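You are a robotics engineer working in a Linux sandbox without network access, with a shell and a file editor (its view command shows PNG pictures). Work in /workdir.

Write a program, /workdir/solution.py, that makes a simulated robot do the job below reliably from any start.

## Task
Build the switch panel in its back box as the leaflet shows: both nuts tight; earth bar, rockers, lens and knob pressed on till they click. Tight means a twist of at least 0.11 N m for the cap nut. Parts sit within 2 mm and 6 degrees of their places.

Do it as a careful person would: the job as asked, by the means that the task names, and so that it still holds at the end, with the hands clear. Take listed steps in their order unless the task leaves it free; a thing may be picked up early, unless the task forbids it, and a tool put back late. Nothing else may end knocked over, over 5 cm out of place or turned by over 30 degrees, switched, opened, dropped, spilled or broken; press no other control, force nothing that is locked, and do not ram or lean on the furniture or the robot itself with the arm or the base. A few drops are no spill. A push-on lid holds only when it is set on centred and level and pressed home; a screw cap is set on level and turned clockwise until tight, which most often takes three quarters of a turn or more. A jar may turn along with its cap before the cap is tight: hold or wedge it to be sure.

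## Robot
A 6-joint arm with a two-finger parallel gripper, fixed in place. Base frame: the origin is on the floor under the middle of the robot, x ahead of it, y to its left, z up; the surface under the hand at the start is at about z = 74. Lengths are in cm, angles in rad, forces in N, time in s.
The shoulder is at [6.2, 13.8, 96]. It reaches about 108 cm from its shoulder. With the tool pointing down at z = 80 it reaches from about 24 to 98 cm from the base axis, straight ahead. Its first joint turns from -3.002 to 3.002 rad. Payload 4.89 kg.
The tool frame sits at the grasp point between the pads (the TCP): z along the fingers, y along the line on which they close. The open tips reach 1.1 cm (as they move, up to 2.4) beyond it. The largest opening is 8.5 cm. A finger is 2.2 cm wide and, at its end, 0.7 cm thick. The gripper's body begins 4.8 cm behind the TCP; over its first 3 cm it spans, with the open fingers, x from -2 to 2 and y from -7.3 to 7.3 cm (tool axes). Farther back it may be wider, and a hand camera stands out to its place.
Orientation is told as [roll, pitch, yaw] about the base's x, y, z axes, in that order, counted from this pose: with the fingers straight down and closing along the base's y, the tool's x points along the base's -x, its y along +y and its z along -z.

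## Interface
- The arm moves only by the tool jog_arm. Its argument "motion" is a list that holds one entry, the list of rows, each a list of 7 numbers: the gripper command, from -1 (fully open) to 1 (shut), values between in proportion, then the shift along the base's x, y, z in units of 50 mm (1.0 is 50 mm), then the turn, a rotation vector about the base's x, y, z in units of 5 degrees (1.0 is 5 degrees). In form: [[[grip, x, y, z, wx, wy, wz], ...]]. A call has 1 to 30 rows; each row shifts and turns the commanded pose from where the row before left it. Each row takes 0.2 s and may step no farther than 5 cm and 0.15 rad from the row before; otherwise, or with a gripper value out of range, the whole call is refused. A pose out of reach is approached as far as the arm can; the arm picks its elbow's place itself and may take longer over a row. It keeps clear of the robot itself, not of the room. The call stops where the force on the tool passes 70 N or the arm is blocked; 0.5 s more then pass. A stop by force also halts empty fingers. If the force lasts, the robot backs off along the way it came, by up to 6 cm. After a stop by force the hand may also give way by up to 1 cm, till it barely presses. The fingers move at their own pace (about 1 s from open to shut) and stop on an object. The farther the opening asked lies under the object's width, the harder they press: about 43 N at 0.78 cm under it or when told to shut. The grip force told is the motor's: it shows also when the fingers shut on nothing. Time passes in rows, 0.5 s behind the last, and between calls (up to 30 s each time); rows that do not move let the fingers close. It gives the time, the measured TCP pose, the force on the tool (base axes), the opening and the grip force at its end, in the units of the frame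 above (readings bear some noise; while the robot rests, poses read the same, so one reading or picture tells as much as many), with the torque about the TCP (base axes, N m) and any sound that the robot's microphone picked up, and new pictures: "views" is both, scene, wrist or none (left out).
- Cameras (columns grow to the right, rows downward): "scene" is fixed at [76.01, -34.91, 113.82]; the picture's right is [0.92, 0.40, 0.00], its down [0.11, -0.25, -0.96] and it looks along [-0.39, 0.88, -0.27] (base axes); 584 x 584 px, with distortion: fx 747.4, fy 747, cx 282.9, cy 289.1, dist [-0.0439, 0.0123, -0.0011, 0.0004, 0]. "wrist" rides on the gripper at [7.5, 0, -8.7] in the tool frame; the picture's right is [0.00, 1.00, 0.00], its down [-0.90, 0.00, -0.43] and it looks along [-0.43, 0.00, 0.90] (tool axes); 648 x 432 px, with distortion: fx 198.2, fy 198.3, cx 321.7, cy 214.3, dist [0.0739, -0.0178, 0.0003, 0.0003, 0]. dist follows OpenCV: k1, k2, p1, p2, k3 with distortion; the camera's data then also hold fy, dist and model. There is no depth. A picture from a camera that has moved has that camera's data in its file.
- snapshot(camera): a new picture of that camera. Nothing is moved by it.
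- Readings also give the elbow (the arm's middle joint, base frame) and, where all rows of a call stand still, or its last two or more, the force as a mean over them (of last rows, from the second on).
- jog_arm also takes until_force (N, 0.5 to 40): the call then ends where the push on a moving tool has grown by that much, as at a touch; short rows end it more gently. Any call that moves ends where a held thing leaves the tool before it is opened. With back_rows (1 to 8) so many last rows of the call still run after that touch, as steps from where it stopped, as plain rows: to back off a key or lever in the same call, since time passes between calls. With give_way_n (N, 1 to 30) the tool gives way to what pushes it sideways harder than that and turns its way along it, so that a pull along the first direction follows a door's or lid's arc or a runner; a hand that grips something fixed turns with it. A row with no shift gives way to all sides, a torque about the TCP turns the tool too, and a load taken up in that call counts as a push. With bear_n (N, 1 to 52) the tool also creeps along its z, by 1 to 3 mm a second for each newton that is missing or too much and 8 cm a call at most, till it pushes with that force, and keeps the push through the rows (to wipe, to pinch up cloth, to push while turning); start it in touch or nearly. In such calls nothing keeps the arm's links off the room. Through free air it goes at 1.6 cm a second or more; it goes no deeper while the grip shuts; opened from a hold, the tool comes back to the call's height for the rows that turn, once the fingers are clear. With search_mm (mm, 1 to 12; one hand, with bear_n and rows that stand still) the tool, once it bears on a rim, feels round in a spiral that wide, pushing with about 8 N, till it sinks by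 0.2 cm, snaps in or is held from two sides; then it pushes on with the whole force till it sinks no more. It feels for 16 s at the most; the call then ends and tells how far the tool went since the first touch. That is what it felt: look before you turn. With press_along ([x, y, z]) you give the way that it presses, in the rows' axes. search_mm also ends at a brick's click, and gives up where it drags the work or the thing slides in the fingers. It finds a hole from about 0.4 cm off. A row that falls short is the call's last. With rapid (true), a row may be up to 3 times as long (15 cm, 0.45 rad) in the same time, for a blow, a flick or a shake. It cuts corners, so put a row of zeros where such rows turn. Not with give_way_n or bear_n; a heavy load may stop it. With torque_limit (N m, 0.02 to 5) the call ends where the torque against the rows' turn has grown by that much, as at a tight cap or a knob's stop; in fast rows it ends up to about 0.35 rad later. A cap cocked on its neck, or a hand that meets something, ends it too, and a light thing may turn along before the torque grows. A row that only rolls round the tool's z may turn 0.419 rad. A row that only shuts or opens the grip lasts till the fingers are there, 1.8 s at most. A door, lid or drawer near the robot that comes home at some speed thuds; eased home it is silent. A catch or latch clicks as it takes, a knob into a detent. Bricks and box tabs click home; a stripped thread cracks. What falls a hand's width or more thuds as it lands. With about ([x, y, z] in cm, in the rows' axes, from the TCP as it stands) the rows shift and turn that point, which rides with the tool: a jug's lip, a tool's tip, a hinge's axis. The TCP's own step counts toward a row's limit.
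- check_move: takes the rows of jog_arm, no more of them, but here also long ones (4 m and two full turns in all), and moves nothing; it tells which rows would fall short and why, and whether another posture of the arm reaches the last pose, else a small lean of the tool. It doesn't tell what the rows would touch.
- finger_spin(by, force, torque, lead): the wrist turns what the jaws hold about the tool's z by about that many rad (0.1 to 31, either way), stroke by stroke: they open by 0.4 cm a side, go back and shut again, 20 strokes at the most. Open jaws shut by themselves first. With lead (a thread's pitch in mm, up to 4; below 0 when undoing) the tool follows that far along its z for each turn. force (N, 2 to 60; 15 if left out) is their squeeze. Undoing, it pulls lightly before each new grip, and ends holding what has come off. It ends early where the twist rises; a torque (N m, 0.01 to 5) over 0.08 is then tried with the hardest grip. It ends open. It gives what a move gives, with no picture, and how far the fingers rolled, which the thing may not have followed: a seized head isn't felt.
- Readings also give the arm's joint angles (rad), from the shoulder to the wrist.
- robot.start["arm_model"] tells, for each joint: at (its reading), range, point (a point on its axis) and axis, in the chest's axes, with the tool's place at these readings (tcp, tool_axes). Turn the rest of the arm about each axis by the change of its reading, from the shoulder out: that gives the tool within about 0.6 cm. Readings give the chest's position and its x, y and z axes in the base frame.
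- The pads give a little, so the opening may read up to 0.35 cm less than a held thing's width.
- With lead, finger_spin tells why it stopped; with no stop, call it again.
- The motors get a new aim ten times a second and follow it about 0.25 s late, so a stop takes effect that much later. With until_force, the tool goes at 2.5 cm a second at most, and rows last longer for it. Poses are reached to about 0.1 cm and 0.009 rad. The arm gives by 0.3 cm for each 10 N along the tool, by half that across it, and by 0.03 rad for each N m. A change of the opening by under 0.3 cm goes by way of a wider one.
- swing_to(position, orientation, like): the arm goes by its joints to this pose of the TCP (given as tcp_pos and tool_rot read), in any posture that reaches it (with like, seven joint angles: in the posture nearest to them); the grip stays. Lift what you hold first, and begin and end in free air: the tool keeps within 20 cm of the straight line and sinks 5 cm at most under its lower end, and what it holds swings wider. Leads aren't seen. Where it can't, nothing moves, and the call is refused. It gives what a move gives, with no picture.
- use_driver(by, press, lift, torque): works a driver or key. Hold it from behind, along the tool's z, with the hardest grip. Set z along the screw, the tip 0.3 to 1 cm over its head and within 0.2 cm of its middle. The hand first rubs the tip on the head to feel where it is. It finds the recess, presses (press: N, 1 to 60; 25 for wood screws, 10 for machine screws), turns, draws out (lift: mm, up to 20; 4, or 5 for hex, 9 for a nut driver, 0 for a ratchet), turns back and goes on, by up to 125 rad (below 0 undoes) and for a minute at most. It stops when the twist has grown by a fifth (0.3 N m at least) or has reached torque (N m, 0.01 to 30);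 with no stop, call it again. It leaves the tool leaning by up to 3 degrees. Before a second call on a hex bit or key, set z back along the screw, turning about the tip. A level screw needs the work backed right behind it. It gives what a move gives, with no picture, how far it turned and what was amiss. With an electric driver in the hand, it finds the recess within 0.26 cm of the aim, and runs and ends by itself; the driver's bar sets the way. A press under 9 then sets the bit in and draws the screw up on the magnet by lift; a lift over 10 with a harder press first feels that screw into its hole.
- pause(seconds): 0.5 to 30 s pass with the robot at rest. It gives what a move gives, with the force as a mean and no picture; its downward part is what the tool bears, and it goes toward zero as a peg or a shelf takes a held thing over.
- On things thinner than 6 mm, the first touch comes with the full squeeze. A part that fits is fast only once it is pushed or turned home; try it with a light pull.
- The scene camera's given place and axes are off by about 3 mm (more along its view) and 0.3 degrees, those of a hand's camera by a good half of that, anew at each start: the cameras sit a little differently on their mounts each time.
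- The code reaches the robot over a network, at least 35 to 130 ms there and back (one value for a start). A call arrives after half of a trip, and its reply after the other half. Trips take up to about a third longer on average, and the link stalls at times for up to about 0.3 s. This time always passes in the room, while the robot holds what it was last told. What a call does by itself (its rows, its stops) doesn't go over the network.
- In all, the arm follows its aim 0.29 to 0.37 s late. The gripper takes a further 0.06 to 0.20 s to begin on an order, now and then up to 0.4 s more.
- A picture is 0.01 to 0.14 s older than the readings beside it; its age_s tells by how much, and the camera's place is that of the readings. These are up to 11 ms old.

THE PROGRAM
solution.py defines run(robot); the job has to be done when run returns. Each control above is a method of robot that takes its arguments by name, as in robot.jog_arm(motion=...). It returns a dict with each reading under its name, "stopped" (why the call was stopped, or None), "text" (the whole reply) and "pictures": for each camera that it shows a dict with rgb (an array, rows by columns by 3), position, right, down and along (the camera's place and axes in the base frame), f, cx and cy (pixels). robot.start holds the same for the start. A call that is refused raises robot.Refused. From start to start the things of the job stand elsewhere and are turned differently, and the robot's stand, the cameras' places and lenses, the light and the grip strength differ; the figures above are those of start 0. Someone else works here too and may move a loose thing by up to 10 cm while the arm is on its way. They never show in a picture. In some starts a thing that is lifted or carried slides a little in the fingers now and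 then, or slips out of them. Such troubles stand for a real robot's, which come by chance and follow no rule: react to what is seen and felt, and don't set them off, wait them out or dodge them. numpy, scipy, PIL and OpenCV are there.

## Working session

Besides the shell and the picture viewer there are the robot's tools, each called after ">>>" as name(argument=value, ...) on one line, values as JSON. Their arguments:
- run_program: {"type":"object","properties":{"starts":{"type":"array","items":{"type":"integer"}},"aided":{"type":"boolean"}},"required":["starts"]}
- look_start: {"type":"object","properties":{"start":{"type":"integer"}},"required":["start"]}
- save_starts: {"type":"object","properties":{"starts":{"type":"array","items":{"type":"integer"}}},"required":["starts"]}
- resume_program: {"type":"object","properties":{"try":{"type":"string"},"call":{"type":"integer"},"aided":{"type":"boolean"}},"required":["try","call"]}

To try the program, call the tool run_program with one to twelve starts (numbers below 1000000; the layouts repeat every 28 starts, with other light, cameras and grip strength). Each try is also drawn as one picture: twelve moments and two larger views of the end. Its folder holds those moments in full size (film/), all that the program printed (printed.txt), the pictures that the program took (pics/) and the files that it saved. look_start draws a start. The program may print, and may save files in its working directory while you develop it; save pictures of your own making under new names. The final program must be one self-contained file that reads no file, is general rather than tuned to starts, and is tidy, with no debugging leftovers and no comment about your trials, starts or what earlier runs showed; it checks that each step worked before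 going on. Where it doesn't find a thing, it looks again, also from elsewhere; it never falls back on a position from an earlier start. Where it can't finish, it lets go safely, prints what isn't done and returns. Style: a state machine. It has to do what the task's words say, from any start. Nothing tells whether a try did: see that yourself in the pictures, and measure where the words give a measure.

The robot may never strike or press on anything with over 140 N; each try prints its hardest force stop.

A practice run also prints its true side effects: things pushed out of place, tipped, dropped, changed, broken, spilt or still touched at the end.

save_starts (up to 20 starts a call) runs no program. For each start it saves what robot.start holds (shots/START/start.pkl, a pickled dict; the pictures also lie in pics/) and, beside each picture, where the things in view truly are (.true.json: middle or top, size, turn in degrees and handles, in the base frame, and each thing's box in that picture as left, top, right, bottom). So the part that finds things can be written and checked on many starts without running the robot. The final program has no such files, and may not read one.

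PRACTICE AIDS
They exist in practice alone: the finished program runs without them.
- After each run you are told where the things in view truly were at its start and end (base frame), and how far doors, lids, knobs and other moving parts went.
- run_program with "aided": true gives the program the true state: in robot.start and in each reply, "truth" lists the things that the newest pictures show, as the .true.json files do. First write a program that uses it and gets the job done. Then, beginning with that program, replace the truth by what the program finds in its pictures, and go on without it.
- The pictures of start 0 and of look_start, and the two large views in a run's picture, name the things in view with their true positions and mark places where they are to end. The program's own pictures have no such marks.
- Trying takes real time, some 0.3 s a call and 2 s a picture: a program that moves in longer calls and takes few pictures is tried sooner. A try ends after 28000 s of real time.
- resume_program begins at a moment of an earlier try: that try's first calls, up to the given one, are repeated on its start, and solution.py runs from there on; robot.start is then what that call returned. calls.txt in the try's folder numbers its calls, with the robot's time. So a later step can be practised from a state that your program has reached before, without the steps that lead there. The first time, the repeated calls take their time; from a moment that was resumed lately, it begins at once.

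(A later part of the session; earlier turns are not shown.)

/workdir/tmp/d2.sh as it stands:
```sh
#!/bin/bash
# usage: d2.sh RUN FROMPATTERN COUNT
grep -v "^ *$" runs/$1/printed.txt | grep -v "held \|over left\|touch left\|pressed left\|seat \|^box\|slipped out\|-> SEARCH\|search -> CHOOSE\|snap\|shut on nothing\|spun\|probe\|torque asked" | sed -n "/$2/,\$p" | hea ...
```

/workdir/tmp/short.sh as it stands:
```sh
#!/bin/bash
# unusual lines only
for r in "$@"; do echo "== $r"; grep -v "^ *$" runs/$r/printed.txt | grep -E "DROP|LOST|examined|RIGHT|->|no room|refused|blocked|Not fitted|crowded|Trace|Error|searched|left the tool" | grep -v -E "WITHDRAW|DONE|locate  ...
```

```bash
cd /workdir; W=125 tmp/short.sh $(ls runs | grep ^024) | grep -v "survey -> CHOOSE"; grep -h "probe\|spun" runs/024*/printed.txt | awk '{print $1,$2}' | sort | uniq -c | sort -k2,2 -k3,3n | head -30
```

```text
== 024_start200
   searched left 0.61 off [-0.21  0.12] F[-1.0, 0.7, 1.0]
   crowded 0.21
  [348] approach -> SURVEY
  [376] grasp -> CHOOSE
   examined 0 0.59 moved 0.0 | true tilt 0 at [22.9 21.9  0.7] d 0.0
== 024_start201
   searched left 0.27 off [ 0.2  -0.08] F[-1.9, 1.4, 1.7]
   searched left 0.61 off [-0.1  -0.18] F[0.9, 1.9, 0.7]
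   searched left 0.04 off [ 0.11 -0.1 ] F[-0.3, 1.3, 1.4]
== 024_start202
   searched left -0.18 off [-0.17 -0.04] F[0.8, -0.1, 0.4]
== 024_start203
   crowded 0.08
== 024_start204
== 024_start205
   searched left 0.42 off [ 0.13 -0.09] F[-0.3, 1.5, 0.7]
   searched left 0.39 off [-0.14 -0.14] F[1.5, -1.0, 0.7]
  [346] approach -> CHOOSE
   examined 0 0.65 moved 0.0 | true tilt 0 at [11.3  9.5  0.7] d 0.1
== 024_start206
   searched left -0.01 off [0.07 0.12] F[-0.1, 0.1, 2.0]
   searched left 0.01 off [0.05 0.04] F[-0.2, -0.1, -0.3]
   crowded 0.06
   searched left -0.00 off [-0.09  0.05] F[-0.3, 0.1, 1.0]
   searched left 0.00 off [-0.19 -0.04] F[0.3, 0.1, 1.8]
== 024_start207
  [183] grasp -> CHOOSE
   examined 103 0.00 moved 2.8 | true tilt 0 at [-28.7  -3.8   2.2] d 8.3
  [196] examine -> SEARCH
  [209] search -> CHOOSE
   examined 0 0.67 moved 0.0 | true tilt 0 at [-28.7  -3.8   2.2] d 0.0
== 024_start208
   searched left 0.04 off [ 0.07 -0.17] F[2.5, 6.5, 8.0]
   searched left -0.03 off [0.12 0.07] F[-0.4, 0.1, 1.6]
   searched left 0.85 off [-0.06  0.05] F[-0.4, -0.2, 1.0]
  [289] insert -> PARK
   examined 0 0.65 moved 0.1 | true tilt 0 at [16.6 -1.4  0.8] d 0.1
   searched left 0.18 off [ 0.05 -0.02] F[0.2, 0.7, 1.2]
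   searched left -0.02 off [ 0.08 -0.05] F[-0.8, -0.5, 0.9]
== 024_start209
  [46] carry -> PARK
   examined 0 0.61 moved 0.1 | true tilt 0 at [18.3 -1.6  0.7] d 0.1
  [161] approach -> CHOOSE
   crowded 0.42
  [164] approach -> SURVEY
   examined 0 0.65 moved 0.0 | true tilt 0 at [-28.4   3.1   2.1] d 0.0
== 024_start210
  [196] approach -> CHOOSE
   searched left 0.03 off [0.08 0.07] F[-0.6, -0.4, 0.2]
== 024_start211
   searched left 0.00 off [-0.2  -0.03] F[0.7, 0.0, 1.1]
  [237] carry -> PARK
   searched left 0.46 off [-0.05  0.09] F[-0.9, -0.7, 1.7]
      1 probe -0.07
      7 probe -0.06
     11 probe -0.05
      5 probe -0.04
     52 spun 0.00
     24 spun 0.15
```

```bash
cd /workdir && cat sol.py hook.py tmp/dropper4.py > solution.py && python3 -c "import ast;ast.parse(open('solution.py').read())" && echo ok
```

```text
ok
```

>>> run_program(starts=[212,213,214,215,216,217,218,219,220,221,222,223], aided=true)

```text
start 212: the program ran to its end; ended at 1303 s after 490 calls; force stops 0; side effects: none; picture: runs/025_start212/film.png
truly, at the start (base frame, cm): module grid middle [30.1, 49.4, 74.4], turned -50.0 degrees; lamp module middle [15.8, 71.0, 76.1], turned 17.0 degrees; switch module middle [7.9, 82.9, 75.7], turned 44.0 degrees; switch module middle [8.9, 75.9, 75.7], turned 156.0 degrees; switch module middle [-1.5, 73.7, 75.7], turned -107.0 degrees; dimmer module middle [9.9, 66.1, 76.2], turned -107.0 degrees; outlet module middle [3.0, 69.4, 75.7], turned 149.0 degrees; cover plate middle [40.2, 69.8, 74.4], turned 135.0 degrees; earth bar middle [62.3, 47.6, 74.7], turned 45.0 degrees; cap nut middle [49.1, 57.9, 74.8], turned -139.0 degrees; cap nut middle [42.0, 47.1, 74.8], turned 118.0 degrees; rocker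 middle [42.7, 34.9, 74.7], turned 122.0 degrees; rocker middle [49.8, 40.4, 74.7], turned 73.0 degrees; rocker middle [25.2, 43.8, 74.7], turned -162.0 degrees; lamp lens middle [18.4, 61.6, 74.6], turned -157.0 degrees; dimmer knob middle [45.5, 44.0, 74.7], turned 59.0 degrees
truly, at the end (base frame, cm): module grid middle [32.2, 64.7, 78.4], turned -45.0 degrees; lamp module middle [27.6, 69.3, 78.8], turned 135.0 degrees; switch module middle [29.5, 67.5, 78.4], turned 135.0 degrees; switch module middle [33.1, 63.8, 78.4], turned 135.0 degrees; switch module middle [31.3, 65.6, 78.4], turned -45.0 degrees; dimmer module middle [35.0, 62.0, 78.9], turned -45.0 degrees; outlet module middle [36.8, 60.1, 78.4], turned 135.0 degrees; cover plate middle [32.3, 64.6, 79.2], turned -45.0 degrees; cap nut middle [39.0, 57.9, 80.4], turned -67.0 degrees; cap nut middle [25.5, 71.5, 80.4], turned -106.0 degrees; rocker middle [33.1, 63.8, 80.4], turned -45.0 degrees; rocker middle [31.3, 65.6, 80.4], turned 135.0 degrees; rocker middle [29.5, 67.5, 80.6], turned -45.0 degrees; lamp lens middle [27.6, 69.3, 80.8], turned -82.0 degrees; dimmer knob middle [35.0, 62.0, 80.9], turned 164.0 degrees; back box middle [32.3, 64.7, 77.4], turned -45.0 degrees
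 [487] choose -> WITHDRAW
  [490] withdraw -> DONE
The panel is built.
                                                                                                                                                                                                                                                                                                                                                                                                                                                                                                                                                                                                                                                                                                                                                                                                                                                                                                                                                                                                                                                                                                                                                                                                                                                                                                                                                                                                                                                                                                                                                                                                                                                                                                                                                                                                                                                                                                                                                                                                                                                                                                                                                                                                                                                                                                                                                                                                                         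                                                                       
calls 490 real 1828 cpu 148

start 213: the program ran to its end; ended at 1876 s after 681 calls; force stops 0; side effects: none; picture: runs/025_start213/film.png
truly, at the start (base frame, cm): module grid middle [25.7, 52.5, 74.4], turned -51.0 degrees; lamp module middle [1.4, 72.2, 76.1], turned -32.0 degrees; switch module middle [11.5, 72.1, 75.7], turned -96.0 degrees; switch module middle [11.4, 62.8, 75.7], turned 20.0 degrees; switch module middle [17.1, 78.3, 75.7], turned 95.0 degrees; dimmer module middle [-3.1, 77.1, 76.2], turned 6.0 degrees; outlet module middle [18.9, 96.6, 75.7], turned 33.0 degrees; cover plate middle [38.3, 70.8, 74.4], turned 136.0 degrees; earth bar middle [49.8, 34.2, 74.7], turned -117.0 degrees; cap nut middle [48.8, 50.2, 74.8], turned -144.0 degrees; cap nut middle [17.3, 50.7, 74.8], turned -83.0 degrees; rocker middle [52.5, 48.0, 74.7], turned 133.0 degrees; rocker middle [40.3, 37.8, 74.7], turned -151.0 degrees; rocker middle [43.2, 28.4, 74.7], turned -12.0 degrees; lamp lens middle [32.6, 55.8, 74.6], turned -125.0 degrees; dimmer knob middle [45.0, 52.8, 74.7], turned -71.0 degrees
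truly, at the end (base frame, cm): module grid middle [32.2, 64.7, 78.4], turned -45.0 degrees; lamp module middle [27.6, 69.4, 78.8], turned -45.0 degrees; switch module middle [29.4, 67.4, 78.4], turned -45.0 degrees; switch module middle [31.2, 65.7, 78.4], turned 135.0 degrees; switch module middle [33.0, 63.8, 78.4], turned 135.0 degrees; dimmer module middle [34.9, 62.0, 78.9], turned 135.0 degrees; outlet module middle [36.7, 60.1, 78.4], turned 135.0 degrees; cover plate middle [32.1, 64.7, 79.2], turned -45.0 degrees; cap nut middle [25.4, 71.5, 80.4], turned -1.0 degrees; cap nut middle [38.9, 57.9, 80.4], turned -29.0 degrees; rocker middle [33.0, 63.8, 80.4], turned -45.0 degrees; rocker middle [31.2, 65.7, 80.4], turned -45.0 degrees; rocker middle [29.4, 67.4, 80.4], turned 135.0 degrees; lamp lens middle [27.6, 69.4, 80.8], turned -34.0 degrees; dimmer knob middle [34.9, 62.0, 80.9], turned 46.0 degrees; back box middle [32.1, 64.7, 77.4], turned -45.0 degrees
 [678] choose -> WITHDRAW
  [681] withdraw -> DONE
The panel is built.
                                                                                                                                                                                                                                                                                                                                                                                                                                                                                                                                                                                                                                                                                                                                                                                                                                                                                                                                                                                                                                                                                                                                                                                                                                                                                                                                                                                          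                                                                                                                                                                                                                                                                                                                                                                                                                                                                                                                                                                                                                                                                                                                                                                                                                                                                                                                                                                                                                                                                                                      
calls 681 real 2389 cpu 295

start 214: the program ran to its end; ended at 1504 s after 573 calls; force stops 0; side effects: none; picture: runs/025_start214/film.png
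truly, at the start (base frame, cm): module grid middle [23.2, 59.5, 74.4], turned -44.0 degrees; lamp module middle [23.2, 83.1, 76.1], turned -63.0 degrees; switch module middle [10.7, 70.1, 75.7], turned 98.0 degrees; switch module middle [2.0, 74.2, 75.7], turned -45.0 degrees; switch module middle [15.7, 85.7, 75.7], turned -74.0 degrees; dimmer module middle [17.4, 74.6, 76.2], turned 44.0 degrees; outlet module middle [4.8, 90.6, 75.7], turned 87.0 degrees; cover plate middle [36.4, 74.0, 74.4], turned -47.0 degrees; earth bar middle [42.2, 38.6, 74.7], turned 179.0 degrees; cap nut middle [30.8, 42.9, 74.8], turned -32.0 degrees; cap nut middle [48.1, 48.7, 74.8], turned -104.0 degrees; rocker middle [55.0, 57.2, 74.7], turned 121.0 degrees; rocker middle [57.5, 41.1, 74.7], turned -24.0 degrees; rocker middle [50.6, 42.1, 74.7], turned 10.0 degrees; lamp lens middle [43.8, 27.4, 74.6], turned -129.0 degrees; dimmer knob middle [52.2, 61.9, 74.7], turned 139.0 degrees
truly, at the end (base frame, cm): module grid middle [32.2, 64.8, 78.4], turned -45.0 degrees; lamp module middle [27.7, 69.3, 78.8], turned -45.0 degrees; switch module middle [31.3, 65.7, 78.4], turned 135.0 degrees; switch module middle [29.5, 67.5, 78.4], turned -45.0 degrees; switch module middle [33.1, 63.8, 78.4], turned -45.0 degrees; dimmer module middle [35.0, 61.9, 78.9], turned 135.0 degrees; outlet module middle [36.8, 60.2, 78.4], turned -45.0 degrees; cover plate middle [32.3, 64.7, 79.2], turned 135.0 degrees; cap nut middle [25.4, 71.5, 80.4], turned 39.0 degrees; cap nut middle [39.0, 57.9, 80.4], turned -15.0 degrees; rocker middle [31.3, 65.7, 80.4], turned 135.0 degrees; rocker middle [33.1, 63.8, 80.4], turned 135.0 degrees; rocker middle [29.5, 67.5, 80.4], turned 135.0 degrees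; lamp lens middle [27.7, 69.3, 80.8], turned -8.0 degrees; dimmer knob middle [35.0, 61.9, 80.9], turned -129.0 degrees; back box middle [32.2, 64.7, 77.4], turned -45.0 degrees
 [570] choose -> WITHDRAW
  [573] withdraw -> DONE
The panel is built.
                                                                                                                                                                                                                                                                                                                                                                                                                                                                                                                                                                                                                                                                                                                                                                                                                                                                                                                                                                                                                                                                                                                                                                                                                                                                                                                                                                                                                                                                                                                                                                                                                                                                                                                                                                                                                                                                                                                                                                                                                                                                                                                                                                                                                                      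                                                                                                                                                                                                                                                          
calls 573 real 2115 cpu 178

start 215: the program ran to its end; ended at 1356 s after 518 calls; force stops 0; side effects: none; picture: runs/025_start215/film.png
truly, at the start (base frame, cm): module grid middle [42.5, 53.7, 74.4], turned -51.0 degrees; lamp module middle [40.0, 97.0, 76.1], turned -125.0 degrees; switch module middle [25.4, 60.8, 75.7], turned -65.0 degrees; switch module middle [16.2, 80.4, 75.7], turned 139.0 degrees; switch module middle [39.6, 86.6, 75.7], turned -158.0 degrees; dimmer module middle [24.8, 74.6, 76.2], turned 175.0 degrees; outlet module middle [19.5, 89.6, 75.7], turned -163.0 degrees; cover plate middle [53.0, 71.2, 74.4], turned -49.0 degrees; earth bar middle [61.4, 52.5, 74.7], turned -97.0 degrees; cap nut middle [38.5, 45.2, 74.8], turned 169.0 degrees; cap nut middle [47.7, 36.5, 74.8], turned -59.0 degrees; rocker middle [78.5, 52.2, 74.7], turned -142.0 degrees; rocker middle [53.3, 43.7, 74.7], turned 40.0 degrees; rocker middle [66.7, 60.1, 74.7], turned -140.0 degrees; lamp lens middle [55.6, 38.6, 74.6], turned 4.0 degrees; dimmer knob middle [28.8, 56.5, 74.7], turned 72.0 degrees
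truly, at the end (base frame, cm): module grid middle [46.3, 64.7, 78.4], turned -45.0 degrees; lamp module middle [41.7, 69.3, 78.8], turned -45.0 degrees; switch module middle [43.5, 67.5, 78.4], turned -45.0 degrees; switch module middle [45.4, 65.6, 78.4], turned 135.0 degrees; switch module middle [47.2, 63.8, 78.4], turned -45.0 degrees; dimmer module middle [49.1, 61.9, 78.9], turned -45.0 degrees; outlet module middle [50.9, 60.1, 78.4], turned 135.0 degrees; cover plate middle [46.3, 64.7, 79.2], turned 135.0 degrees; cap nut middle [53.0, 57.9, 80.4], turned 53.0 degrees; cap nut middle [39.5, 71.5, 80.4], turned 29.0 degrees; rocker middle [43.5, 67.5, 80.4], turned -45.0 degrees; rocker middle [45.4, 65.6, 80.4], turned 135.0 degrees; rocker middle [47.2, 63.8, 80.4], turned -45.0 degrees; lamp lens middle [41.7, 69.3, 80.8], turned 105.0 degrees; dimmer knob middle [49.1, 61.9, 80.9], turned -32.0 degrees; back box middle [46.2, 64.7, 77.4], turned -45.0 degrees
 [515] choose -> WITHDRAW
  [518] withdraw -> DONE
The panel is built.
                                                                                                                                                                                                                                                                                                                                                                                                                                                                                                                                                                                                                                                                                                                                                                                                                                                                                                                                                                                                                                                                                                                                                                                                                                                                                                                                                                                          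                                                                                                                                                                                                                                                                                                                                                                                                                                                                                                                                                                                                                                                                                                                                                                                                                                                                                                                                                                                                                                                                                                      
calls 518 real 1879 cpu 138

start 216: the program ran to its end; ended at 1457 s after 572 calls; force stops 0; side effects: none; picture: runs/025_start216/film.png
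truly, at the start (base frame, cm): module grid middle [35.2, 52.1, 74.4], turned -45.0 degrees; lamp module middle [59.1, 49.6, 76.1], turned 61.0 degrees; switch module middle [34.5, 91.2, 75.7], turned -35.0 degrees; switch module middle [28.3, 66.2, 75.7], turned -135.0 degrees; switch module middle [15.2, 78.4, 75.7], turned -29.0 degrees; dimmer module middle [16.5, 70.5, 76.2], turned -75.0 degrees; outlet module middle [28.6, 78.3, 75.7], turned 167.0 degrees; cover plate middle [44.2, 74.7, 74.4], turned -46.0 degrees; earth bar middle [62.2, 55.9, 74.7], turned -69.0 degrees; cap nut middle [31.9, 46.8, 74.8], turned -72.0 degrees; cap nut middle [28.7, 50.2, 74.8], turned -4.0 degrees; rocker middle [55.9, 27.3, 74.7], turned -131.0 degrees; rocker middle [52.4, 43.7, 74.7], turned 151.0 degrees; rocker middle [48.4, 34.9, 74.7], turned -15.0 degrees; lamp lens middle [43.7, 39.7, 74.6], turned -103.0 degrees; dimmer knob middle [62.6, 45.3, 74.7], turned 165.0 degrees
truly, at the end (base frame, cm): module grid middle [42.8, 61.2, 78.4], turned -45.0 degrees; lamp module middle [38.3, 65.8, 78.8], turned 135.0 degrees; switch module middle [43.8, 60.3, 78.4], turned 135.0 degrees; switch module middle [41.9, 62.1, 78.4], turned -45.0 degrees; switch module middle [40.2, 64.0, 78.4], turned -45.0 degrees; dimmer module middle [45.5, 58.4, 78.9], turned -45.0 degrees; outlet module middle [47.4, 56.6, 78.4], turned 135.0 degrees; cover plate middle [42.9, 61.1, 79.2], turned -45.0 degrees; cap nut middle [36.1, 68.0, 80.4], turned -43.0 degrees; cap nut middle [49.6, 54.3, 80.4], turned -112.0 degrees; rocker middle [43.8, 60.3, 80.4], turned -45.0 degrees; rocker middle [41.9, 62.1, 80.4], turned -45.0 degrees; rocker middle [40.2, 64.0, 80.4], turned 135.0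 degrees; lamp lens middle [38.3, 65.8, 80.8], turned 2.0 degrees; dimmer knob middle [45.5, 58.4, 80.9], turned 148.0 degrees; back box middle [42.8, 61.1, 77.4], turned -45.0 degrees
 [569] choose -> WITHDRAW
  [572] withdraw -> DONE
The panel is built.
                                                                                                                                                                                                                                                                                                                                                                                                                                                                                                                                                                                                                                                                                                                                                                                                                                                                                                                                                                                                                                                                                                                                                                                                                                                                                                                                                                                                                                                                                                                                                                                                                                                                                                                                                                                                                                                                                                                                                                                                                                                                                                                                                                                                                                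                                                                                                                                                                                                                                                                
calls 572 real 1983 cpu 159

start 217: the program ran to its end; ended at 1429 s after 540 calls; force stops 0; side effects: none; picture: runs/025_start217/film.png
truly, at the start (base frame, cm): module grid middle [37.9, 55.6, 74.4], turned 139.0 degrees; lamp module middle [42.0, 87.4, 76.1], turned 20.0 degrees; switch module middle [31.7, 86.5, 75.7], turned -32.0 degrees; switch module middle [22.5, 72.3, 75.7], turned -112.0 degrees; switch module middle [28.1, 75.8, 75.7], turned -65.0 degrees; dimmer module middle [35.9, 69.2, 76.2], turned 132.0 degrees; outlet module middle [28.1, 66.7, 75.7], turned 165.0 degrees; cover plate middle [56.6, 76.3, 74.4], turned -48.0 degrees; earth bar middle [78.1, 57.8, 74.7], turned -131.0 degrees; cap nut middle [56.4, 50.8, 74.8], turned 31.0 degrees; cap nut middle [62.8, 51.0, 74.8], turned 127.0 degrees; rocker middle [64.6, 40.0, 74.7], turned 137.0 degrees; rocker middle [60.5, 45.5, 74.7], turned 19.0 degrees; rocker middle [51.4, 45.4, 74.7], turned -80.0 degrees; lamp lens middle [67.2, 44.5, 74.6], turned -175.0 degrees; dimmer knob middle [66.1, 58.0, 74.7], turned -151.0 degrees
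truly, at the end (base frame, cm): module grid middle [49.9, 68.2, 78.4], turned -45.0 degrees; lamp module middle [45.3, 72.8, 78.8], turned 135.0 degrees; switch module middle [49.0, 69.1, 78.4], turned -45.0 degrees; switch module middle [50.8, 67.3, 78.4], turned -45.0 degrees; switch module middle [47.1, 71.0, 78.4], turned -45.0 degrees; dimmer module middle [52.6, 65.4, 78.9], turned -45.0 degrees; outlet module middle [54.4, 63.6, 78.4], turned 135.0 degrees; cover plate middle [49.8, 68.3, 79.2], turned -45.0 degrees; cap nut middle [56.6, 61.4, 80.4], turned -41.0 degrees; cap nut middle [43.0, 75.0, 80.4], turned -147.0 degrees; rocker middle [47.1, 71.0, 80.4], turned -45.0 degrees; rocker middle [50.8, 67.3, 80.4], turned 135.0 degrees; rocker middle [49.0, 69.1, 80.4], turned -45.0 degrees; lamp lens middle [45.3, 72.8, 80.8], turned -69.0 degrees; dimmer knob middle [52.6, 65.4, 80.9], turned -46.0 degrees; back box middle [49.8, 68.2, 77.4], turned -45.0 degrees
 [537] choose -> WITHDRAW
  [540] withdraw -> DONE
The panel is built.
                                                                                                                                                                                                                                                                                                                                                                                                                                                                                                                                                                                                                                                                                                                                                                                                                                                                                                                                                                                                                                                                                                                                                                                                                                                                                                                                                                                       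                                                                                                                                                                                                                                                                                                                                                                                                                                                                                                                                                                                                                                                                                                                                                                                                                                                                                                                                                                                                                                                                                                         
calls 540 real 2048 cpu 151

start 218: the program ran to its end; ended at 1718 s after 669 calls; force stops 0; side effects: none; picture: runs/025_start218/film.png
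truly, at the start (base frame, cm): module grid middle [44.4, -43.6, 74.4], turned -137.0 degrees; lamp module middle [61.8, -30.7, 76.1], turned 150.0 degrees; switch module middle [57.9, -42.4, 75.7], turned 102.0 degrees; switch module middle [78.3, -48.3, 75.7], turned -79.0 degrees; switch module middle [68.8, -44.7, 75.7], turned -172.0 degrees; dimmer module middle [56.8, -27.3, 76.2], turned -92.0 degrees; outlet module middle [38.3, -39.6, 75.7], turned 168.0 degrees; cover plate middle [57.1, -60.1, 74.4], turned -134.0 degrees; earth bar middle [25.0, -77.3, 74.7], turned -54.0 degrees; cap nut middle [51.1, -30.8, 74.8], turned -150.0 degrees; cap nut middle [36.9, -87.7, 74.8], turned -119.0 degrees; rocker middle [36.4, -75.1, 74.7], turned -20.0 degrees; rocker middle [39.0, -82.5, 74.7], turned -28.0 degrees; rocker middle [15.5, -76.0, 74.7], turned -103.0 degrees; lamp lens middle [25.4, -65.0, 74.6], turned -77.0 degrees; dimmer knob middle [29.5, -74.1, 74.7], turned 39.0 degrees
truly, at the end (base frame, cm): module grid middle [47.0, -57.0, 78.4], turned -135.0 degrees; lamp module middle [51.7, -52.4, 78.8], turned 45.0 degrees; switch module middle [46.1, -57.9, 78.4], turned 45.0 degrees; switch module middle [48.0, -56.0, 78.4], turned -135.0 degrees; switch module middle [49.8, -54.2, 78.4], turned 45.0 degrees; dimmer module middle [44.3, -59.7, 78.9], turned -135.0 degrees; outlet module middle [42.4, -61.6, 78.4], turned -135.0 degrees; cover plate middle [47.0, -56.9, 79.2], turned -135.0 degrees; cap nut middle [53.9, -50.1, 80.4], turned -36.0 degrees; cap nut middle [40.3, -63.7, 80.4], turned 164.0 degrees; rocker middle [49.8, -54.2, 80.4], turned -135.0 degrees; rocker middle [48.0, -56.0, 80.4], turned -135.0 degrees; rocker middle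 [46.1, -57.9, 80.4], turned -134.0 degrees; lamp lens middle [51.7, -52.4, 80.8], turned -122.0 degrees; dimmer knob middle [44.3, -59.7, 80.9], turned -21.0 degrees; back box middle [47.1, -56.9, 77.4], turned -135.0 degrees
 [666] choose -> WITHDRAW
  [669] withdraw -> DONE
The panel is built.
                                                                                                                                                                                                                                                                                                                                                                                                                                                                                                                                                                                                                                                                                                                                                                                                                                                                                                                                                                                                                                                                                                                                                                                                                                                                                                                                                                                                                                                                                                                                                                                                                                                                                                                                                                                                                                                                                                                                                                                                                                                                                                                                                                                      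                                                                                                                                                                                                                                                                                                          
calls 669 real 2249 cpu 170

start 219: the program ran to its end; ended at 2412 s after 956 calls; force stops 0; side effects: none; picture: runs/025_start219/film.png
truly, at the start (base frame, cm): module grid middle [34.7, 62.0, 74.4], turned -36.0 degrees; lamp module middle [46.9, 87.0, 76.1], turned 82.0 degrees; switch module middle [43.5, 65.1, 75.7], turned 43.0 degrees; switch module middle [41.5, 79.0, 75.7], turned -65.0 degrees; switch module middle [25.8, 76.1, 75.7], turned 180.0 degrees; dimmer module middle [16.1, 79.3, 76.2], turned -19.0 degrees; outlet module middle [35.2, 74.1, 75.7], turned -45.0 degrees; cover plate middle [58.7, 74.6, 74.4], turned -46.0 degrees; earth bar middle [75.5, 55.8, 74.7], turned -47.0 degrees; cap nut middle [59.8, 65.7, 74.8], turned -77.0 degrees; cap nut middle [54.0, 52.8, 74.8], turned 72.0 degrees; rocker middle [60.5, 33.9, 74.7], turned -13.0 degrees; rocker middle [66.0, 47.9, 74.7], turned -55.0 degrees; rocker middle [84.5, 47.5, 74.7], turned 164.0 degrees; lamp lens middle [66.5, 54.4, 74.6], turned 101.0 degrees; dimmer knob middle [63.4, 28.9, 74.7], turned -47.0 degrees
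truly, at the end (base frame, cm): module grid middle [53.4, 64.7, 78.4], turned -45.0 degrees; lamp module middle [48.8, 69.3, 78.8], turned 135.0 degrees; switch module middle [52.5, 65.6, 78.4], turned 135.0 degrees; switch module middle [54.3, 63.8, 78.4], turned 135.0 degrees; switch module middle [50.6, 67.5, 78.4], turned -45.0 degrees; dimmer module middle [56.2, 62.0, 78.9], turned 135.0 degrees; outlet module middle [58.0, 60.2, 78.4], turned 135.0 degrees; cover plate middle [53.4, 64.8, 79.2], turned 135.0 degrees; cap nut middle [60.2, 58.0, 80.4], turned -179.0 degrees; cap nut middle [46.6, 71.5, 80.4], turned 155.0 degrees; rocker middle [54.3, 63.8, 80.4], turned -45.0 degrees; rocker middle [52.5, 65.6, 80.4], turned 135.0 degrees; rocker middle [50.6, 67.5, 80.4], turned 135.0 degrees; lamp lens middle [48.8, 69.3, 80.8], turned -64.0 degrees; dimmer knob middle [56.2, 62.0, 80.9], turned -107.0 degrees; back box middle [53.4, 64.7, 77.4], turned -45.0 degrees
truly, parts that move: door lever turns from 0 (shut) to 40 (open) degrees: -0 at the start, -0 to -0 on the way, -0 at the end
 [953] choose -> WITHDRAW
  [956] withdraw -> DONE
The panel is built.
                                                                                                                                                                                                                                                                                                                                                                                                                                                                                                                                                                                                                                                                                                                                                                                                                                                                                                                                                                                                                                                                                                                                                                                                                                                     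                                                                                                                                                                                                                                                                                                                                                                                                                                                                                                                                                                                                                                                                                                                                                                                                                                                                                                                                                                                                                                                                                                                                                                                                                                           
calls 956 real 2816 cpu 274

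start 220: the program ran to its end; ended at 1555 s after 492 calls; force stops 0; side effects: none; picture: runs/025_start220/film.png
truly, at the start (base frame, cm): module grid middle [34.1, 56.2, 74.4], turned -49.0 degrees; lamp module middle [34.9, 43.9, 76.1], turned -95.0 degrees; switch module middle [22.7, 69.7, 75.7], turned 136.0 degrees; switch module middle [21.6, 58.0, 75.7], turned 47.0 degrees; switch module middle [38.4, 76.9, 75.7], turned 159.0 degrees; dimmer module middle [27.3, 87.9, 76.2], turned -129.0 degrees; outlet module middle [11.1, 75.5, 75.7], turned 98.0 degrees; cover plate middle [51.2, 67.3, 74.4], turned -40.0 degrees; earth bar middle [58.1, 41.1, 74.7], turned 64.0 degrees; cap nut middle [47.7, 44.2, 74.8], turned -65.0 degrees; cap nut middle [42.6, 43.4, 74.8], turned -58.0 degrees; rocker middle [65.0, 45.2, 74.7], turned -40.0 degrees; rocker middle [63.0, 53.0, 74.7], turned 75.0 degrees; rocker middle [77.4, 45.4, 74.7], turned 83.0 degrees; lamp lens middle [75.2, 58.1, 74.6], turned -139.0 degrees; dimmer knob middle [52.5, 44.5, 74.7], turned -42.0 degrees
truly, at the end (base frame, cm): module grid middle [42.8, 61.1, 78.4], turned -45.0 degrees; lamp module middle [38.2, 65.7, 78.8], turned -45.0 degrees; switch module middle [43.7, 60.3, 78.4], turned 135.0 degrees; switch module middle [41.8, 62.1, 78.4], turned 135.0 degrees; switch module middle [40.0, 63.9, 78.4], turned -45.0 degrees; dimmer module middle [45.6, 58.4, 78.9], turned -45.0 degrees; outlet module middle [47.3, 56.5, 78.4], turned -45.0 degrees; cover plate middle [42.8, 61.1, 79.2], turned 135.0 degrees; cap nut middle [36.0, 67.9, 80.4], turned 14.0 degrees; cap nut middle [49.6, 54.4, 80.4], turned 180.0 degrees; rocker middle [40.0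, 63.9, 80.4], turned 135.0 degrees; rocker middle [41.8, 62.1, 80.4], turned 135.0 degrees; rocker middle [43.7, 60.3, 80.4], turned 135.0 degrees; lamp lens middle [38.2, 65.7, 80.8], turned -28.0 degrees; dimmer knob middle [45.6, 58.4, 80.9], turned -123.0 degrees; back box middle [42.8, 61.1, 77.4], turned -45.0 degrees
 [489] choose -> WITHDRAW
  [492] withdraw -> DONE
The panel is built.
                                                                                                                                                                                                                                                                                                                                                                                                                                                                                                                                                                                                                                                                                                                                                                                                                                                                                                                                                                                                                                                                                                                                                                                                                                                                                                                                                                                                                                                                                                                                                                                                                                                                                                                                                                                                                                                                                                                                                                                                                                                                                  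                                                                                                                                                                                                                                                                                                                                                                                                              
calls 492 real 2129 cpu 128

start 221: the program ran to its end; ended at 993 s after 365 calls; force stops 0; side effects: none; picture: runs/025_start221/film.png
truly, at the start (base frame, cm): module grid middle [38.9, 53.3, 74.4], turned 162.0 degrees; lamp module middle [31.6, 71.6, 76.1], turned 117.0 degrees; switch module middle [23.7, 73.6, 75.7], turned 77.0 degrees; switch module middle [28.2, 66.1, 75.7], turned -127.0 degrees; switch module middle [20.3, 78.4, 75.7], turned 131.0 degrees; dimmer module middle [19.6, 67.8, 76.2], turned 122.0 degrees; outlet module middle [39.0, 91.0, 75.7], turned -104.0 degrees; cover plate middle [56.1, 69.7, 74.4], turned -51.0 degrees; earth bar middle [70.5, 48.7, 74.7], turned -165.0 degrees; cap nut middle [79.6, 48.9, 74.8], turned -55.0 degrees; cap nut middle [57.6, 37.7, 74.8], turned 118.0 degrees; rocker middle [79.3, 39.8, 74.7], turned -15.0 degrees; rocker middle [48.9, 41.5, 74.7], turned -130.0 degrees; rocker middle [60.6, 29.6, 74.7], turned -65.0 degrees; lamp lens middle [67.1, 34.0, 74.6], turned 159.0 degrees; dimmer knob middle [64.7, 51.4, 74.7], turned 55.0 degrees
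truly, at the end (base frame, cm): module grid middle [38.9, 53.3, 74.4], turned 162.0 degrees; lamp module middle [31.6, 71.6, 76.1], turned 117.0 degrees; switch module middle [28.2, 66.1, 75.7], turned -127.0 degrees; dimmer module middle [19.6, 67.8, 76.2], turned 122.0 degrees; cover plate middle [56.1, 69.7, 74.4], turned -51.0 degrees; earth bar middle [49.3, 60.7, 75.8], turned 120.0 degrees; cap nut middle [79.6, 48.9, 74.8], turned -55.0 degrees; cap nut middle [57.6, 37.7, 74.8], turned 118.0 degrees; rocker middle [79.3, 39.8, 74.7], turned -15.0 degrees; rocker middle [48.9, 41.5, 74.7], turned -130.0 degrees; rocker middle [60.6, 29.6, 74.7], turned -65.0 degrees; lamp lens middle [67.1, 34.0, 74.6], turned 159.0 degrees; dimmer knob middle [64.7, 51.4, 74.7], turned 55.0 degrees; cam carton middle [88.7, 25.8, 75.0], turned -39.0 degrees; rocker carton middle [82.4, 32.2, 75.0], turned -47.0 degrees; plate carton middle [82.4, 19.5, 75.0], turned -50.0 degrees
er, lamp, cover, cap nut, cap nut, rocker, rocker, rocker, knob, lens.
                                                                                                                                                                                                                                                                                                                                                                                                                                                                                                                                                                                                                                                                                                                                                                                                                                                                                                                                                                                                                                                                                                                                                                                                                                                                                                                                                                                          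                                                                                                                                                                                                                                                                                                                                                                                                                                                                                                                                                                                                                                                                                                                                                                                                                                                                                                                                                                                                                                                                                                      
calls 365 real 1586 cpu 445

start 222: the program ran to its end; ended at 1263 s after 467 calls; force stops 0; side effects: none; picture: runs/025_start222/film.png
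truly, at the start (base frame, cm): module grid middle [59.7, -4.1, 74.4], turned 97.0 degrees; lamp module middle [80.2, 10.4, 76.1], turned -85.0 degrees; switch module middle [72.9, 23.8, 75.7], turned 93.0 degrees; switch module middle [80.1, 27.5, 75.7], turned 8.0 degrees; switch module middle [59.5, 17.8, 75.7], turned -62.0 degrees; dimmer module middle [75.5, 16.9, 76.2], turned 43.0 degrees; outlet module middle [85.7, 18.5, 75.7], turned 114.0 degrees; cover plate middle [84.2, -6.6, 74.4], turned -91.0 degrees; earth bar middle [61.2, -28.3, 74.7], turned 136.0 degrees; cap nut middle [68.1, -30.2, 74.8], turned -99.0 degrees; cap nut middle [62.2, -42.1, 74.8], turned 151.0 degrees; rocker middle [67.8, -35.2, 74.7], turned -168.0 degrees; rocker middle [72.1, -25.6, 74.7], turned -129.0 degrees; rocker middle [67.3, -40.5, 74.7], turned -19.0 degrees; lamp lens middle [67.6, -1.3, 74.6], turned 131.0 degrees; dimmer knob middle [82.9, -20.9, 74.7], turned 46.0 degrees
truly, at the end (base frame, cm): module grid middle [73.4, -7.0, 78.4], turned 90.0 degrees; lamp module middle [73.5, -0.5, 78.8], turned -90.0 degrees; switch module middle [73.5, -3.1, 78.4], turned -90.0 degrees; switch module middle [73.4, -5.7, 78.4], turned -90.0 degrees; switch module middle [73.5, -8.4, 78.4], turned -90.0 degrees; dimmer module middle [73.5, -11.0, 78.9], turned -90.0 degrees; outlet module middle [73.4, -13.5, 78.4], turned 90.0 degrees; cover plate middle [73.4, -7.0, 79.2], turned -90.0 degrees; cap nut middle [72.9, -18.7, 76.0], turned -118.0 degrees; cap nut middle [73.5, 2.6, 80.4], turned 74.0 degrees; rocker middle [67.8, -35.2, 74.7], turned -168.0 degrees; rocker middle [72.1, -25.6, 74.7], turned -129.0 degrees; rocker middle [67.3, -40.5, 74.7], turned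 -19.0 degrees; lamp lens middle [67.6, -1.3, 74.6], turned 131.0 degrees; dimmer knob middle [82.9, -20.9, 74.7], turned 46.0 degrees; back box middle [73.5, -7.0, 77.4], turned -90.0 degrees
ve_up -> DONE
Not fitted: cap nut, rocker, rocker, rocker, knob, lens.
                                                                                                                                                                                                                                                                                                                                                                                                                                                                                                                                                                                                                                                                                                                                                                                                                                                                                                                                                                                                                                                                                                                                                                                                                                                                                                                                                                                                                                                                                                                                                                                                                                                                                                                                                                                                                                                                                                                                                                                                                                                                                                                                                                                                                        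                                                                                                                                                                                                                                                                        
calls 467 real 1878 cpu 324

start 223: the program ran to its end; ended at 1398 s after 531 calls; force stops 0; side effects: none; picture: runs/025_start223/film.png
truly, at the start (base frame, cm): module grid middle [44.3, 60.5, 74.4], turned -45.0 degrees; lamp module middle [33.1, 85.8, 76.1], turned -112.0 degrees; switch module middle [30.0, 76.7, 75.7], turned -159.0 degrees; switch module middle [17.7, 86.9, 75.7], turned -27.0 degrees; switch module middle [22.9, 80.5, 75.7], turned 136.0 degrees; dimmer module middle [27.4, 69.4, 76.2], turned -83.0 degrees; outlet module middle [42.9, 85.1, 75.7], turned 53.0 degrees; cover plate middle [58.6, 72.6, 74.4], turned -45.0 degrees; earth bar middle [67.8, 37.4, 74.7], turned 73.0 degrees; cap nut middle [35.4, 58.3, 74.8], turned 88.0 degrees; cap nut middle [70.9, 62.9, 74.8], turned -147.0 degrees; rocker middle [62.7, 56.5, 74.7], turned 128.0 degrees; rocker middle [60.0, 41.7, 74.7], turned -150.0 degrees; rocker middle [72.0, 49.2, 74.7], turned 90.0 degrees; lamp lens middle [59.5, 53.0, 74.6], turned -114.0 degrees; dimmer knob middle [75.9, 59.2, 74.7], turned -46.0 degrees
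truly, at the end (base frame, cm): module grid middle [49.9, 68.2, 78.4], turned -45.0 degrees; lamp module middle [45.3, 72.8, 78.8], turned -45.0 degrees; switch module middle [49.0, 69.2, 78.4], turned -45.0 degrees; switch module middle [50.8, 67.3, 78.4], turned 135.0 degrees; switch module middle [47.1, 71.0, 78.4], turned 135.0 degrees; dimmer module middle [52.7, 65.4, 78.9], turned 135.0 degrees; outlet module middle [54.5, 63.6, 78.4], turned -45.0 degrees; cover plate middle [49.9, 68.2, 79.2], turned -45.0 degrees; cap nut middle [56.7, 61.5, 80.4], turned -32.0 degrees; cap nut middle [43.1, 75.0, 80.4], turned -56.0 degrees; rocker middle [47.1, 71.0, 80.4], turned -45.0 degrees; rocker middle [50.8, 67.3, 80.4], turned -45.0 degrees; rocker middle [49.0, 69.2, 80.4], turned 135.0 degrees; lamp lens middle [45.3, 72.8, 80.8], turned 41.0 degrees; dimmer knob middle [52.7, 65.4, 80.9], turned -121.0 degrees; back box middle [49.9, 68.3, 77.4], turned -45.0 degrees
 [528] choose -> WITHDRAW
  [531] withdraw -> DONE
The panel is built.
                                                                                                                                                                                                                                                                                                                                                                                                                                                                                                                                                                                                                                                                                                                                                                                                                                                                                                                                                                                                                                                                                                                                                                                                                                                                                                                                                                                        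                                                                                                                                                                                                                                                                                                                                                                                                                                                                                                                                                                                                                                                                                                                                                                                                                                                                                                                                                                                                                                                                                                        
calls 531 real 1976 cpu 144
```

```bash
cd /workdir; grep -v "^ *$" runs/025_start212/printed.txt | sed -n '/rocker @/,$p' | head -44 | cut -c1-170
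```

```text
[293] t905 rocker @[  9.9 -19.7] fit 5.0
  [297] approach -> SEARCH
   lump None | true tilt 0 at [  4.7 -12.8   0.7] d 8.6
  [310] search -> CHOOSE
   examined 0 0.68 moved 0.0 | true tilt 0 at [  4.7 -12.8   0.7] d 0.1
[323] t978 rocker @[  4.8 -12.8] fit 5.0
DROP rocker d 0.0
   LOST at [-3.8 -0.   7.6] from [  4.8 -12.8   0. ]
The rocker slipped out of the fingers.
  [336] carry -> CHOOSE
[336] t1007 rocker @[-3.9  0. ] fit 5.0
   held 0.01 0.61 left 1.38 off [ 0.06 -0.21] F[0.7, 0.0, 0.1]
   over left 1.35 off [-0.   -0.05] F[-0.7, -0.2, 0.3]
   touch left 0.09 off [-0.04  0.09] F[-1.3, 0.2, 0.7]
   pressed left -0.00 off [-0.06  0.09] F[-1.3, 1.5, 9.3]
   seat [0.01 0.07] 0.77
[356] t1037 rocker @[29.7 -4.6] fit 5.0
   held 0.01 0.52 left 1.37 off [ 0.09 -0.05] F[-0.8, -0.4, -0.1]
   over left 1.39 off [-0.02 -0.03] F[-0.3, 0.0, -0.6]
   [372]  F[0.1, 0.1, 0.9] w3.39 ['heard: snap']
   touch left -0.01 off [0.02 0.02] F[0.1, 0.1, 0.9]
   pressed left -0.03 off [0.02 0.07] F[-3.1, 1.1, 10.7]
[376] t1074 rocker @[ 28.5 -13.5] fit 5.0
DROP rocker d 2.2
   LOST at [ 3.3 -1.   8.1] from [ 28.5 -13.6   0. ]
The rocker slipped out of the fingers.
  [391] carry -> SEARCH
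   lump [1.6 1.2 3.6] at [ 2.5 -1.4  6. ] yaw 135 | true tilt 0 at [ 2.4 -1.3  6.8] d 1.0
  [404] search -> CHOOSE
[404] t1129 rocker @[ 2.5 -1.4] MOVE w2.4 tilt 0.00 4.0
   examined 0 0.70 moved 0.1 | true tilt 0 at [ 2.5 -9.8  0.7] d 0.1
[429] t1183 rocker @[ 2.5 -9.8] fit 4.2
   held -0.01 0.65 left 1.32 off [-0.    0.02] F[0.0, 0.7, -0.1]
   over left 1.32 off [-0.    0.02] F[0.0, 0.7, -0.1]
   [443]  F[-0.2, -0.2, 0.8] w3.40 ['heard: snap']
   touch left -0.00 off [-0.01  0.03] F[-0.2, -0.2, 0.8]
   pressed left -0.01 off [-0.04  0.07] F[0.7, -0.7, 9.0]
[447] t1223 knob @[24.  -5.2] fit 3.6
   held -0.01 0.79 left 2.00 off [-0.11  0.01] F[0.1, 0.5, 0.1]
   over left 2.01 off [-0.01 -0.04] F[0.3, -0.1, 0.3]
   [463]  F[0.2, 0.3, 1.2] w1.97 ['heard: snap']
   touch left -0.02 off [-0.04 -0.01] F[0.2, 0.3, 1.2]
   pressed left -0.03 off [-0.04  0.02] F[-1.0, -2.0, 10.1]
[467] t1260 lens @[ -7.5 -11.9] fit 3.4
```

```bash
cd /workdir && for s in 221 222; do echo "=== $s"; W=120 tmp/d2.sh 025_start$s DROP 42; done
```

```text
=== 221
DROP earth bar d 0.7
   LOST at [0.7 0.2 6.8] from [23.4  5.7  0. ]
  [46] carry -> CHOOSE
[46] t117 earth bar @[0. 0.] fit 2.1
   lump [3.9 0.9 4.2] at [ 0.6 -0.9  0.8] yaw 166 | true tilt 112 at [ 0.6 -0.9  1.8] d 1.1
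[62] t148 earth bar @[ 0.6 -0.9] MOVE w7.8 tilt 0.00 8.5
  [72] park -> PARK
   LOST at [21.9 -2.3  1.6] from [ 0.7 -1.   2.4]
   lump None | true tilt 119 at [-0.1 -0.7  1.8] d 21.8
  [87] search -> SURVEY
  [105] survey -> CHOOSE
   examined 0 0.10 moved 0.4 | true tilt 119 at [-0.1 -0.7  1.8] d 53.0
   lump None | true tilt 119 at [-0.1 -0.7  1.8] d 53.0
   examined 0 0.10 moved 0.2 | true tilt 119 at [-0.1 -0.7  1.8] d 52.8
   lump None | true tilt 119 at [-0.1 -0.7  1.8] d 52.8
   examined 0 0.10 moved 0.2 | true tilt 119 at [-0.1 -0.7  1.8] d 52.7
   lump None | true tilt 119 at [-0.1 -0.7  1.8] d 52.7
   examined 0 0.10 moved 0.1 | true tilt 119 at [-0.1 -0.7  1.8] d 52.8
   lump None | true tilt 119 at [-0.1 -0.7  1.8] d 52.8
  [209] search -> SURVEY
  [228] survey -> CHOOSE
   examined 0 0.09 moved 0.5 | true tilt 119 at [-0.1 -0.7  1.8] d 53.3
   lump None | true tilt 119 at [-0.1 -0.7  1.8] d 53.3
   examined 0 0.10 moved 0.1 | true tilt 119 at [-0.1 -0.7  1.8] d 52.7
   lump None | true tilt 119 at [-0.1 -0.7  1.8] d 52.7
  [280] search -> SURVEY
  [299] survey -> CHOOSE
   examined 0 0.11 moved 2.2 | true tilt 119 at [-0.1 -0.7  1.8] d 53.6
   lump None | true tilt 119 at [-0.1 -0.7  1.8] d 53.6
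   examined 0 0.10 moved 0.3 | true tilt 119 at [-0.1 -0.7  1.8] d 52.6
   lump None | true tilt 119 at [-0.1 -0.7  1.8] d 52.6
   examined 0 0.10 moved 0.2 | true tilt 119 at [-0.1 -0.7  1.8] d 52.8
  [365] give_up -> DONE
Not fitted: earth bar, grid, switch, switch, switch, outlet, dimmer, lamp, cover, cap nut, cap nut, rocker, rocker, rock
calls 365 real 1586 cpu 445
=== 222
DROP switch d 0.0
   LOST at [-4.   0.   6.2] from [-30.9  -0.6   0. ]
  [87] carry -> CHOOSE
[87] t205 switch @[-3.9  0. ] fit 5.4
[105] t235 switch @[-34.6   6.6] fit 5.4
   searched left 0.02 off [-0.11 -0.18] F[-0.5, -0.3, 0.0]
[125] t276 switch @[-24.8 -14. ] fit 5.4
[146] t317 outlet @[-25.6  12.2] fit 5.4
[169] t361 dimmer @[-23.9   2. ] fit 5.4
[189] t403 lamp @[-17.4   6.7] fit 5.4
[211] t442 cover @[-0.4 10.7] fit 6.6
[231] t480 cap nut @[ 35.1 -11.3] fit 3.1
DROP cap nut d 0.0
   LOST at [-9.6 -0.   7.7] from [ 35.1 -11.3   0. ]
  [244] carry -> CHOOSE
[244] t506 cap nut @[-9.6  0. ] fit 3.1
  [252] grasp -> TIGHTEN
[264] t709 cap nut @[23.2 -5.4] fit 3.1
DROP cap nut d 2.2
   LOST at [11.7 -0.7  8. ] from [23.2 -5.4  0. ]
   lump [0.5 0.4 2.4] at [11.8 -0.7  1.4] yaw 270 | true tilt 0 at [11.7 -0.6  2. ] d 0.2
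[291] t762 cap nut @[11.8 -0.7] MOVE w1.0 tilt 0.00 2.6
   lump [0.5 0.5 2.8] at [11.9 -0.7  1.2] yaw 236 | true tilt 0 at [11.7 -0.6  2. ] d 0.1
There is no room to take the cap nut.
  [316] choose -> SURVEY
  [334] survey -> CHOOSE
  [334] choose -> SURVEY
  [352] survey -> CHOOSE
   examined 180 0.02 moved 1.1 | true tilt 0 at [11.7 -0.6  2. ] d 15.7
   lump None | true tilt 0 at [11.7 -0.6  2. ] d 15.7
   examined 90 0.07 moved 0.6 | true tilt 0 at [11.7 -0.6  2. ] d 20.6
   lump None | true tilt 0 at [11.7 -0.6  2. ] d 20.6
  [403] search -> SURVEY
  [421] survey -> CHOOSE
   examined 90 0.07 moved 2.0 | true tilt 0 at [11.7 -0.6  2. ] d 43.3
   lump None | true tilt 0 at [11.7 -0.6  2. ] d 43.3
  [447] search -> SURVEY
  [466] survey -> CHOOSE
  [466] choose -> SURVEY
  [467] give_up -> DONE
Not fitted: cap nut, rocker, rocker, rocker, knob, lens.
calls 467 real 1878 cpu 324
```

```bash
cd /workdir && grep -v "^ *$" runs/025_start221/printed.txt | sed -n '/\[62\] t148/,/\[87\]/p' | cut -c1-170; echo; grep -h "left the tool" runs/0[12]*/printed.txt | grep -o "w[0-9.]* " | sort | uniq -c | sort -k2 | tr '\n' ';'; echo; W=110 tmp/d2.sh 025_start219 DROP 75 | grep -v "survey -> CHOOSE"
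```

```text
[62] t148 earth bar @[ 0.6 -0.9] MOVE w7.8 tilt 0.00 8.5
   [72] stopped in row 4: the held thing left the tool F[0.0, -5.9, 10.3] w1.54 []
  [72] park -> PARK
   LOST at [21.9 -2.3  1.6] from [ 0.7 -1.   2.4]
The earth bar slipped out of the fingers.
  [75] park -> SEARCH
   lump None | true tilt 119 at [-0.1 -0.7  1.8] d 21.8
  [87] search -> SURVEY

     40 w ;     22 w0.00 ;      5 w0.01 ;      7 w0.02 ;      1 w1.29 ;      1 w1.49 ;      1 w1.54 ;      1 w2.52 ;      1 w4.44 ;      1 w7.20 ;
DROP cover d 0.0
   LOST at [-0.1  0.   8. ] from [-3.3 10.7  0. ]
  [576] carry -> CHOOSE
[576] t1318 cover @[-0.  0.] fit 7.4
[595] t1349 cap nut @[ 8.8 -8. ] fit 3.1
[622] t1548 cap nut @[3.8 5.2] MOVE w1.5 tilt 0.00 3.1
  [632] grasp -> CHOOSE
   examined 0 0.48 moved 0.0 | true tilt 0 at [3.8 5.3 0.8] d 0.1
[643] t1590 cap nut @[3.8 5.2] MOVE w1.5 tilt 0.00 3.1
[658] t1628 cap nut @[3.8 8. ] fit 3.1
   searched left 0.75 off [-0.03  0.08] F[0.7, 0.3, 0.5]
  [676] insert -> PARK
   examined 0 0.65 moved 0.1 | true tilt 0 at [ 9.5 -8.5  0.8] d 0.1
[694] t1704 cap nut @[ 9.5 -8.4] fit 3.1
[719] t1919 rocker @[34.2  9.8] fit 5.0
DROP rocker d 2.9
   LOST at [-1.1  0.7  8. ] from [34.1  9.8  0. ]
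   lump [1.9 1.1 3.2] at [0.3 0.6 6. ] yaw 93 | true tilt 34 at [0.2 0.6 7. ] d 1.2
[746] t1970 rocker @[0.3 0.6] MOVE w3.9 tilt 0.00 5.5
   examined 0 0.30 moved 0.1 | true tilt 34 at [  0.2 -10.8   0.9] d 0.2
[771] t2021 rocker @[  0.2 -10.8] fit 5.0
   searched left 0.34 off [-0.37 -0.04] F[0.1, -4.7, 10.1]
  [789] insert -> PARK
   examined 0 0.73 moved 0.4 | true tilt 0 at [-4.  -8.9  0.7] d 0.4
[805] t2111 rocker @[-4.1 -8.9] fit 5.0
[824] t2151 rocker @[20.8 -3. ] fit 5.0
DROP rocker d 0.6
   LOST at [-0.7 -0.   7.7] from [20.8 -3.   0. ]
  [838] carry -> CHOOSE
[838] t2182 rocker @[-1.3  0. ] fit 5.0
  [849] carry -> PARK
   examined 0 0.73 moved 0.6 | true tilt 0 at [-1.4 -9.   0.7] d 0.5
[865] t2231 rocker @[-1.5 -9. ] fit 5.0
[883] t2269 rocker @[ 26.8 -16.8] fit 5.0
[902] t2306 knob @[ 32.4 -18.2] fit 3.6
[920] t2340 lens @[16.5  2. ] fit 3.4
  [924] approach -> CHOOSE
   examined 0 0.53 moved 0.0 | true tilt 0 at [16.9 -3.9  0.6] d 0.0
[935] t2369 lens @[16.9 -3.9] fit 3.4
  [953] choose -> WITHDRAW
  [956] withdraw -> DONE
The panel is built.
calls 956 real 2816 cpu 274
```

```bash
cd /workdir && grep -A2 "left the tool.* w[1-9]" runs/0[12]*/printed.txt | grep -v "^--" | sed 's#runs/##; s#/printed.txt##' | cut -c1-130
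```

```text
022_start110:   [51] stopped in row 6: the held thing left the tool F[0.2, 0.1, 0.2] w1.29 []
022_start110-  [51] carry -> PARK
022_start110-   LOST at [  1.1 -11.9   1.7] from [ -2.9 -13.9   3.3]
025_start221:   [72] stopped in row 4: the held thing left the tool F[0.0, -5.9, 10.3] w1.54 []
025_start221-  [72] park -> PARK
025_start221-   LOST at [21.9 -2.3  1.6] from [ 0.7 -1.   2.4]
```

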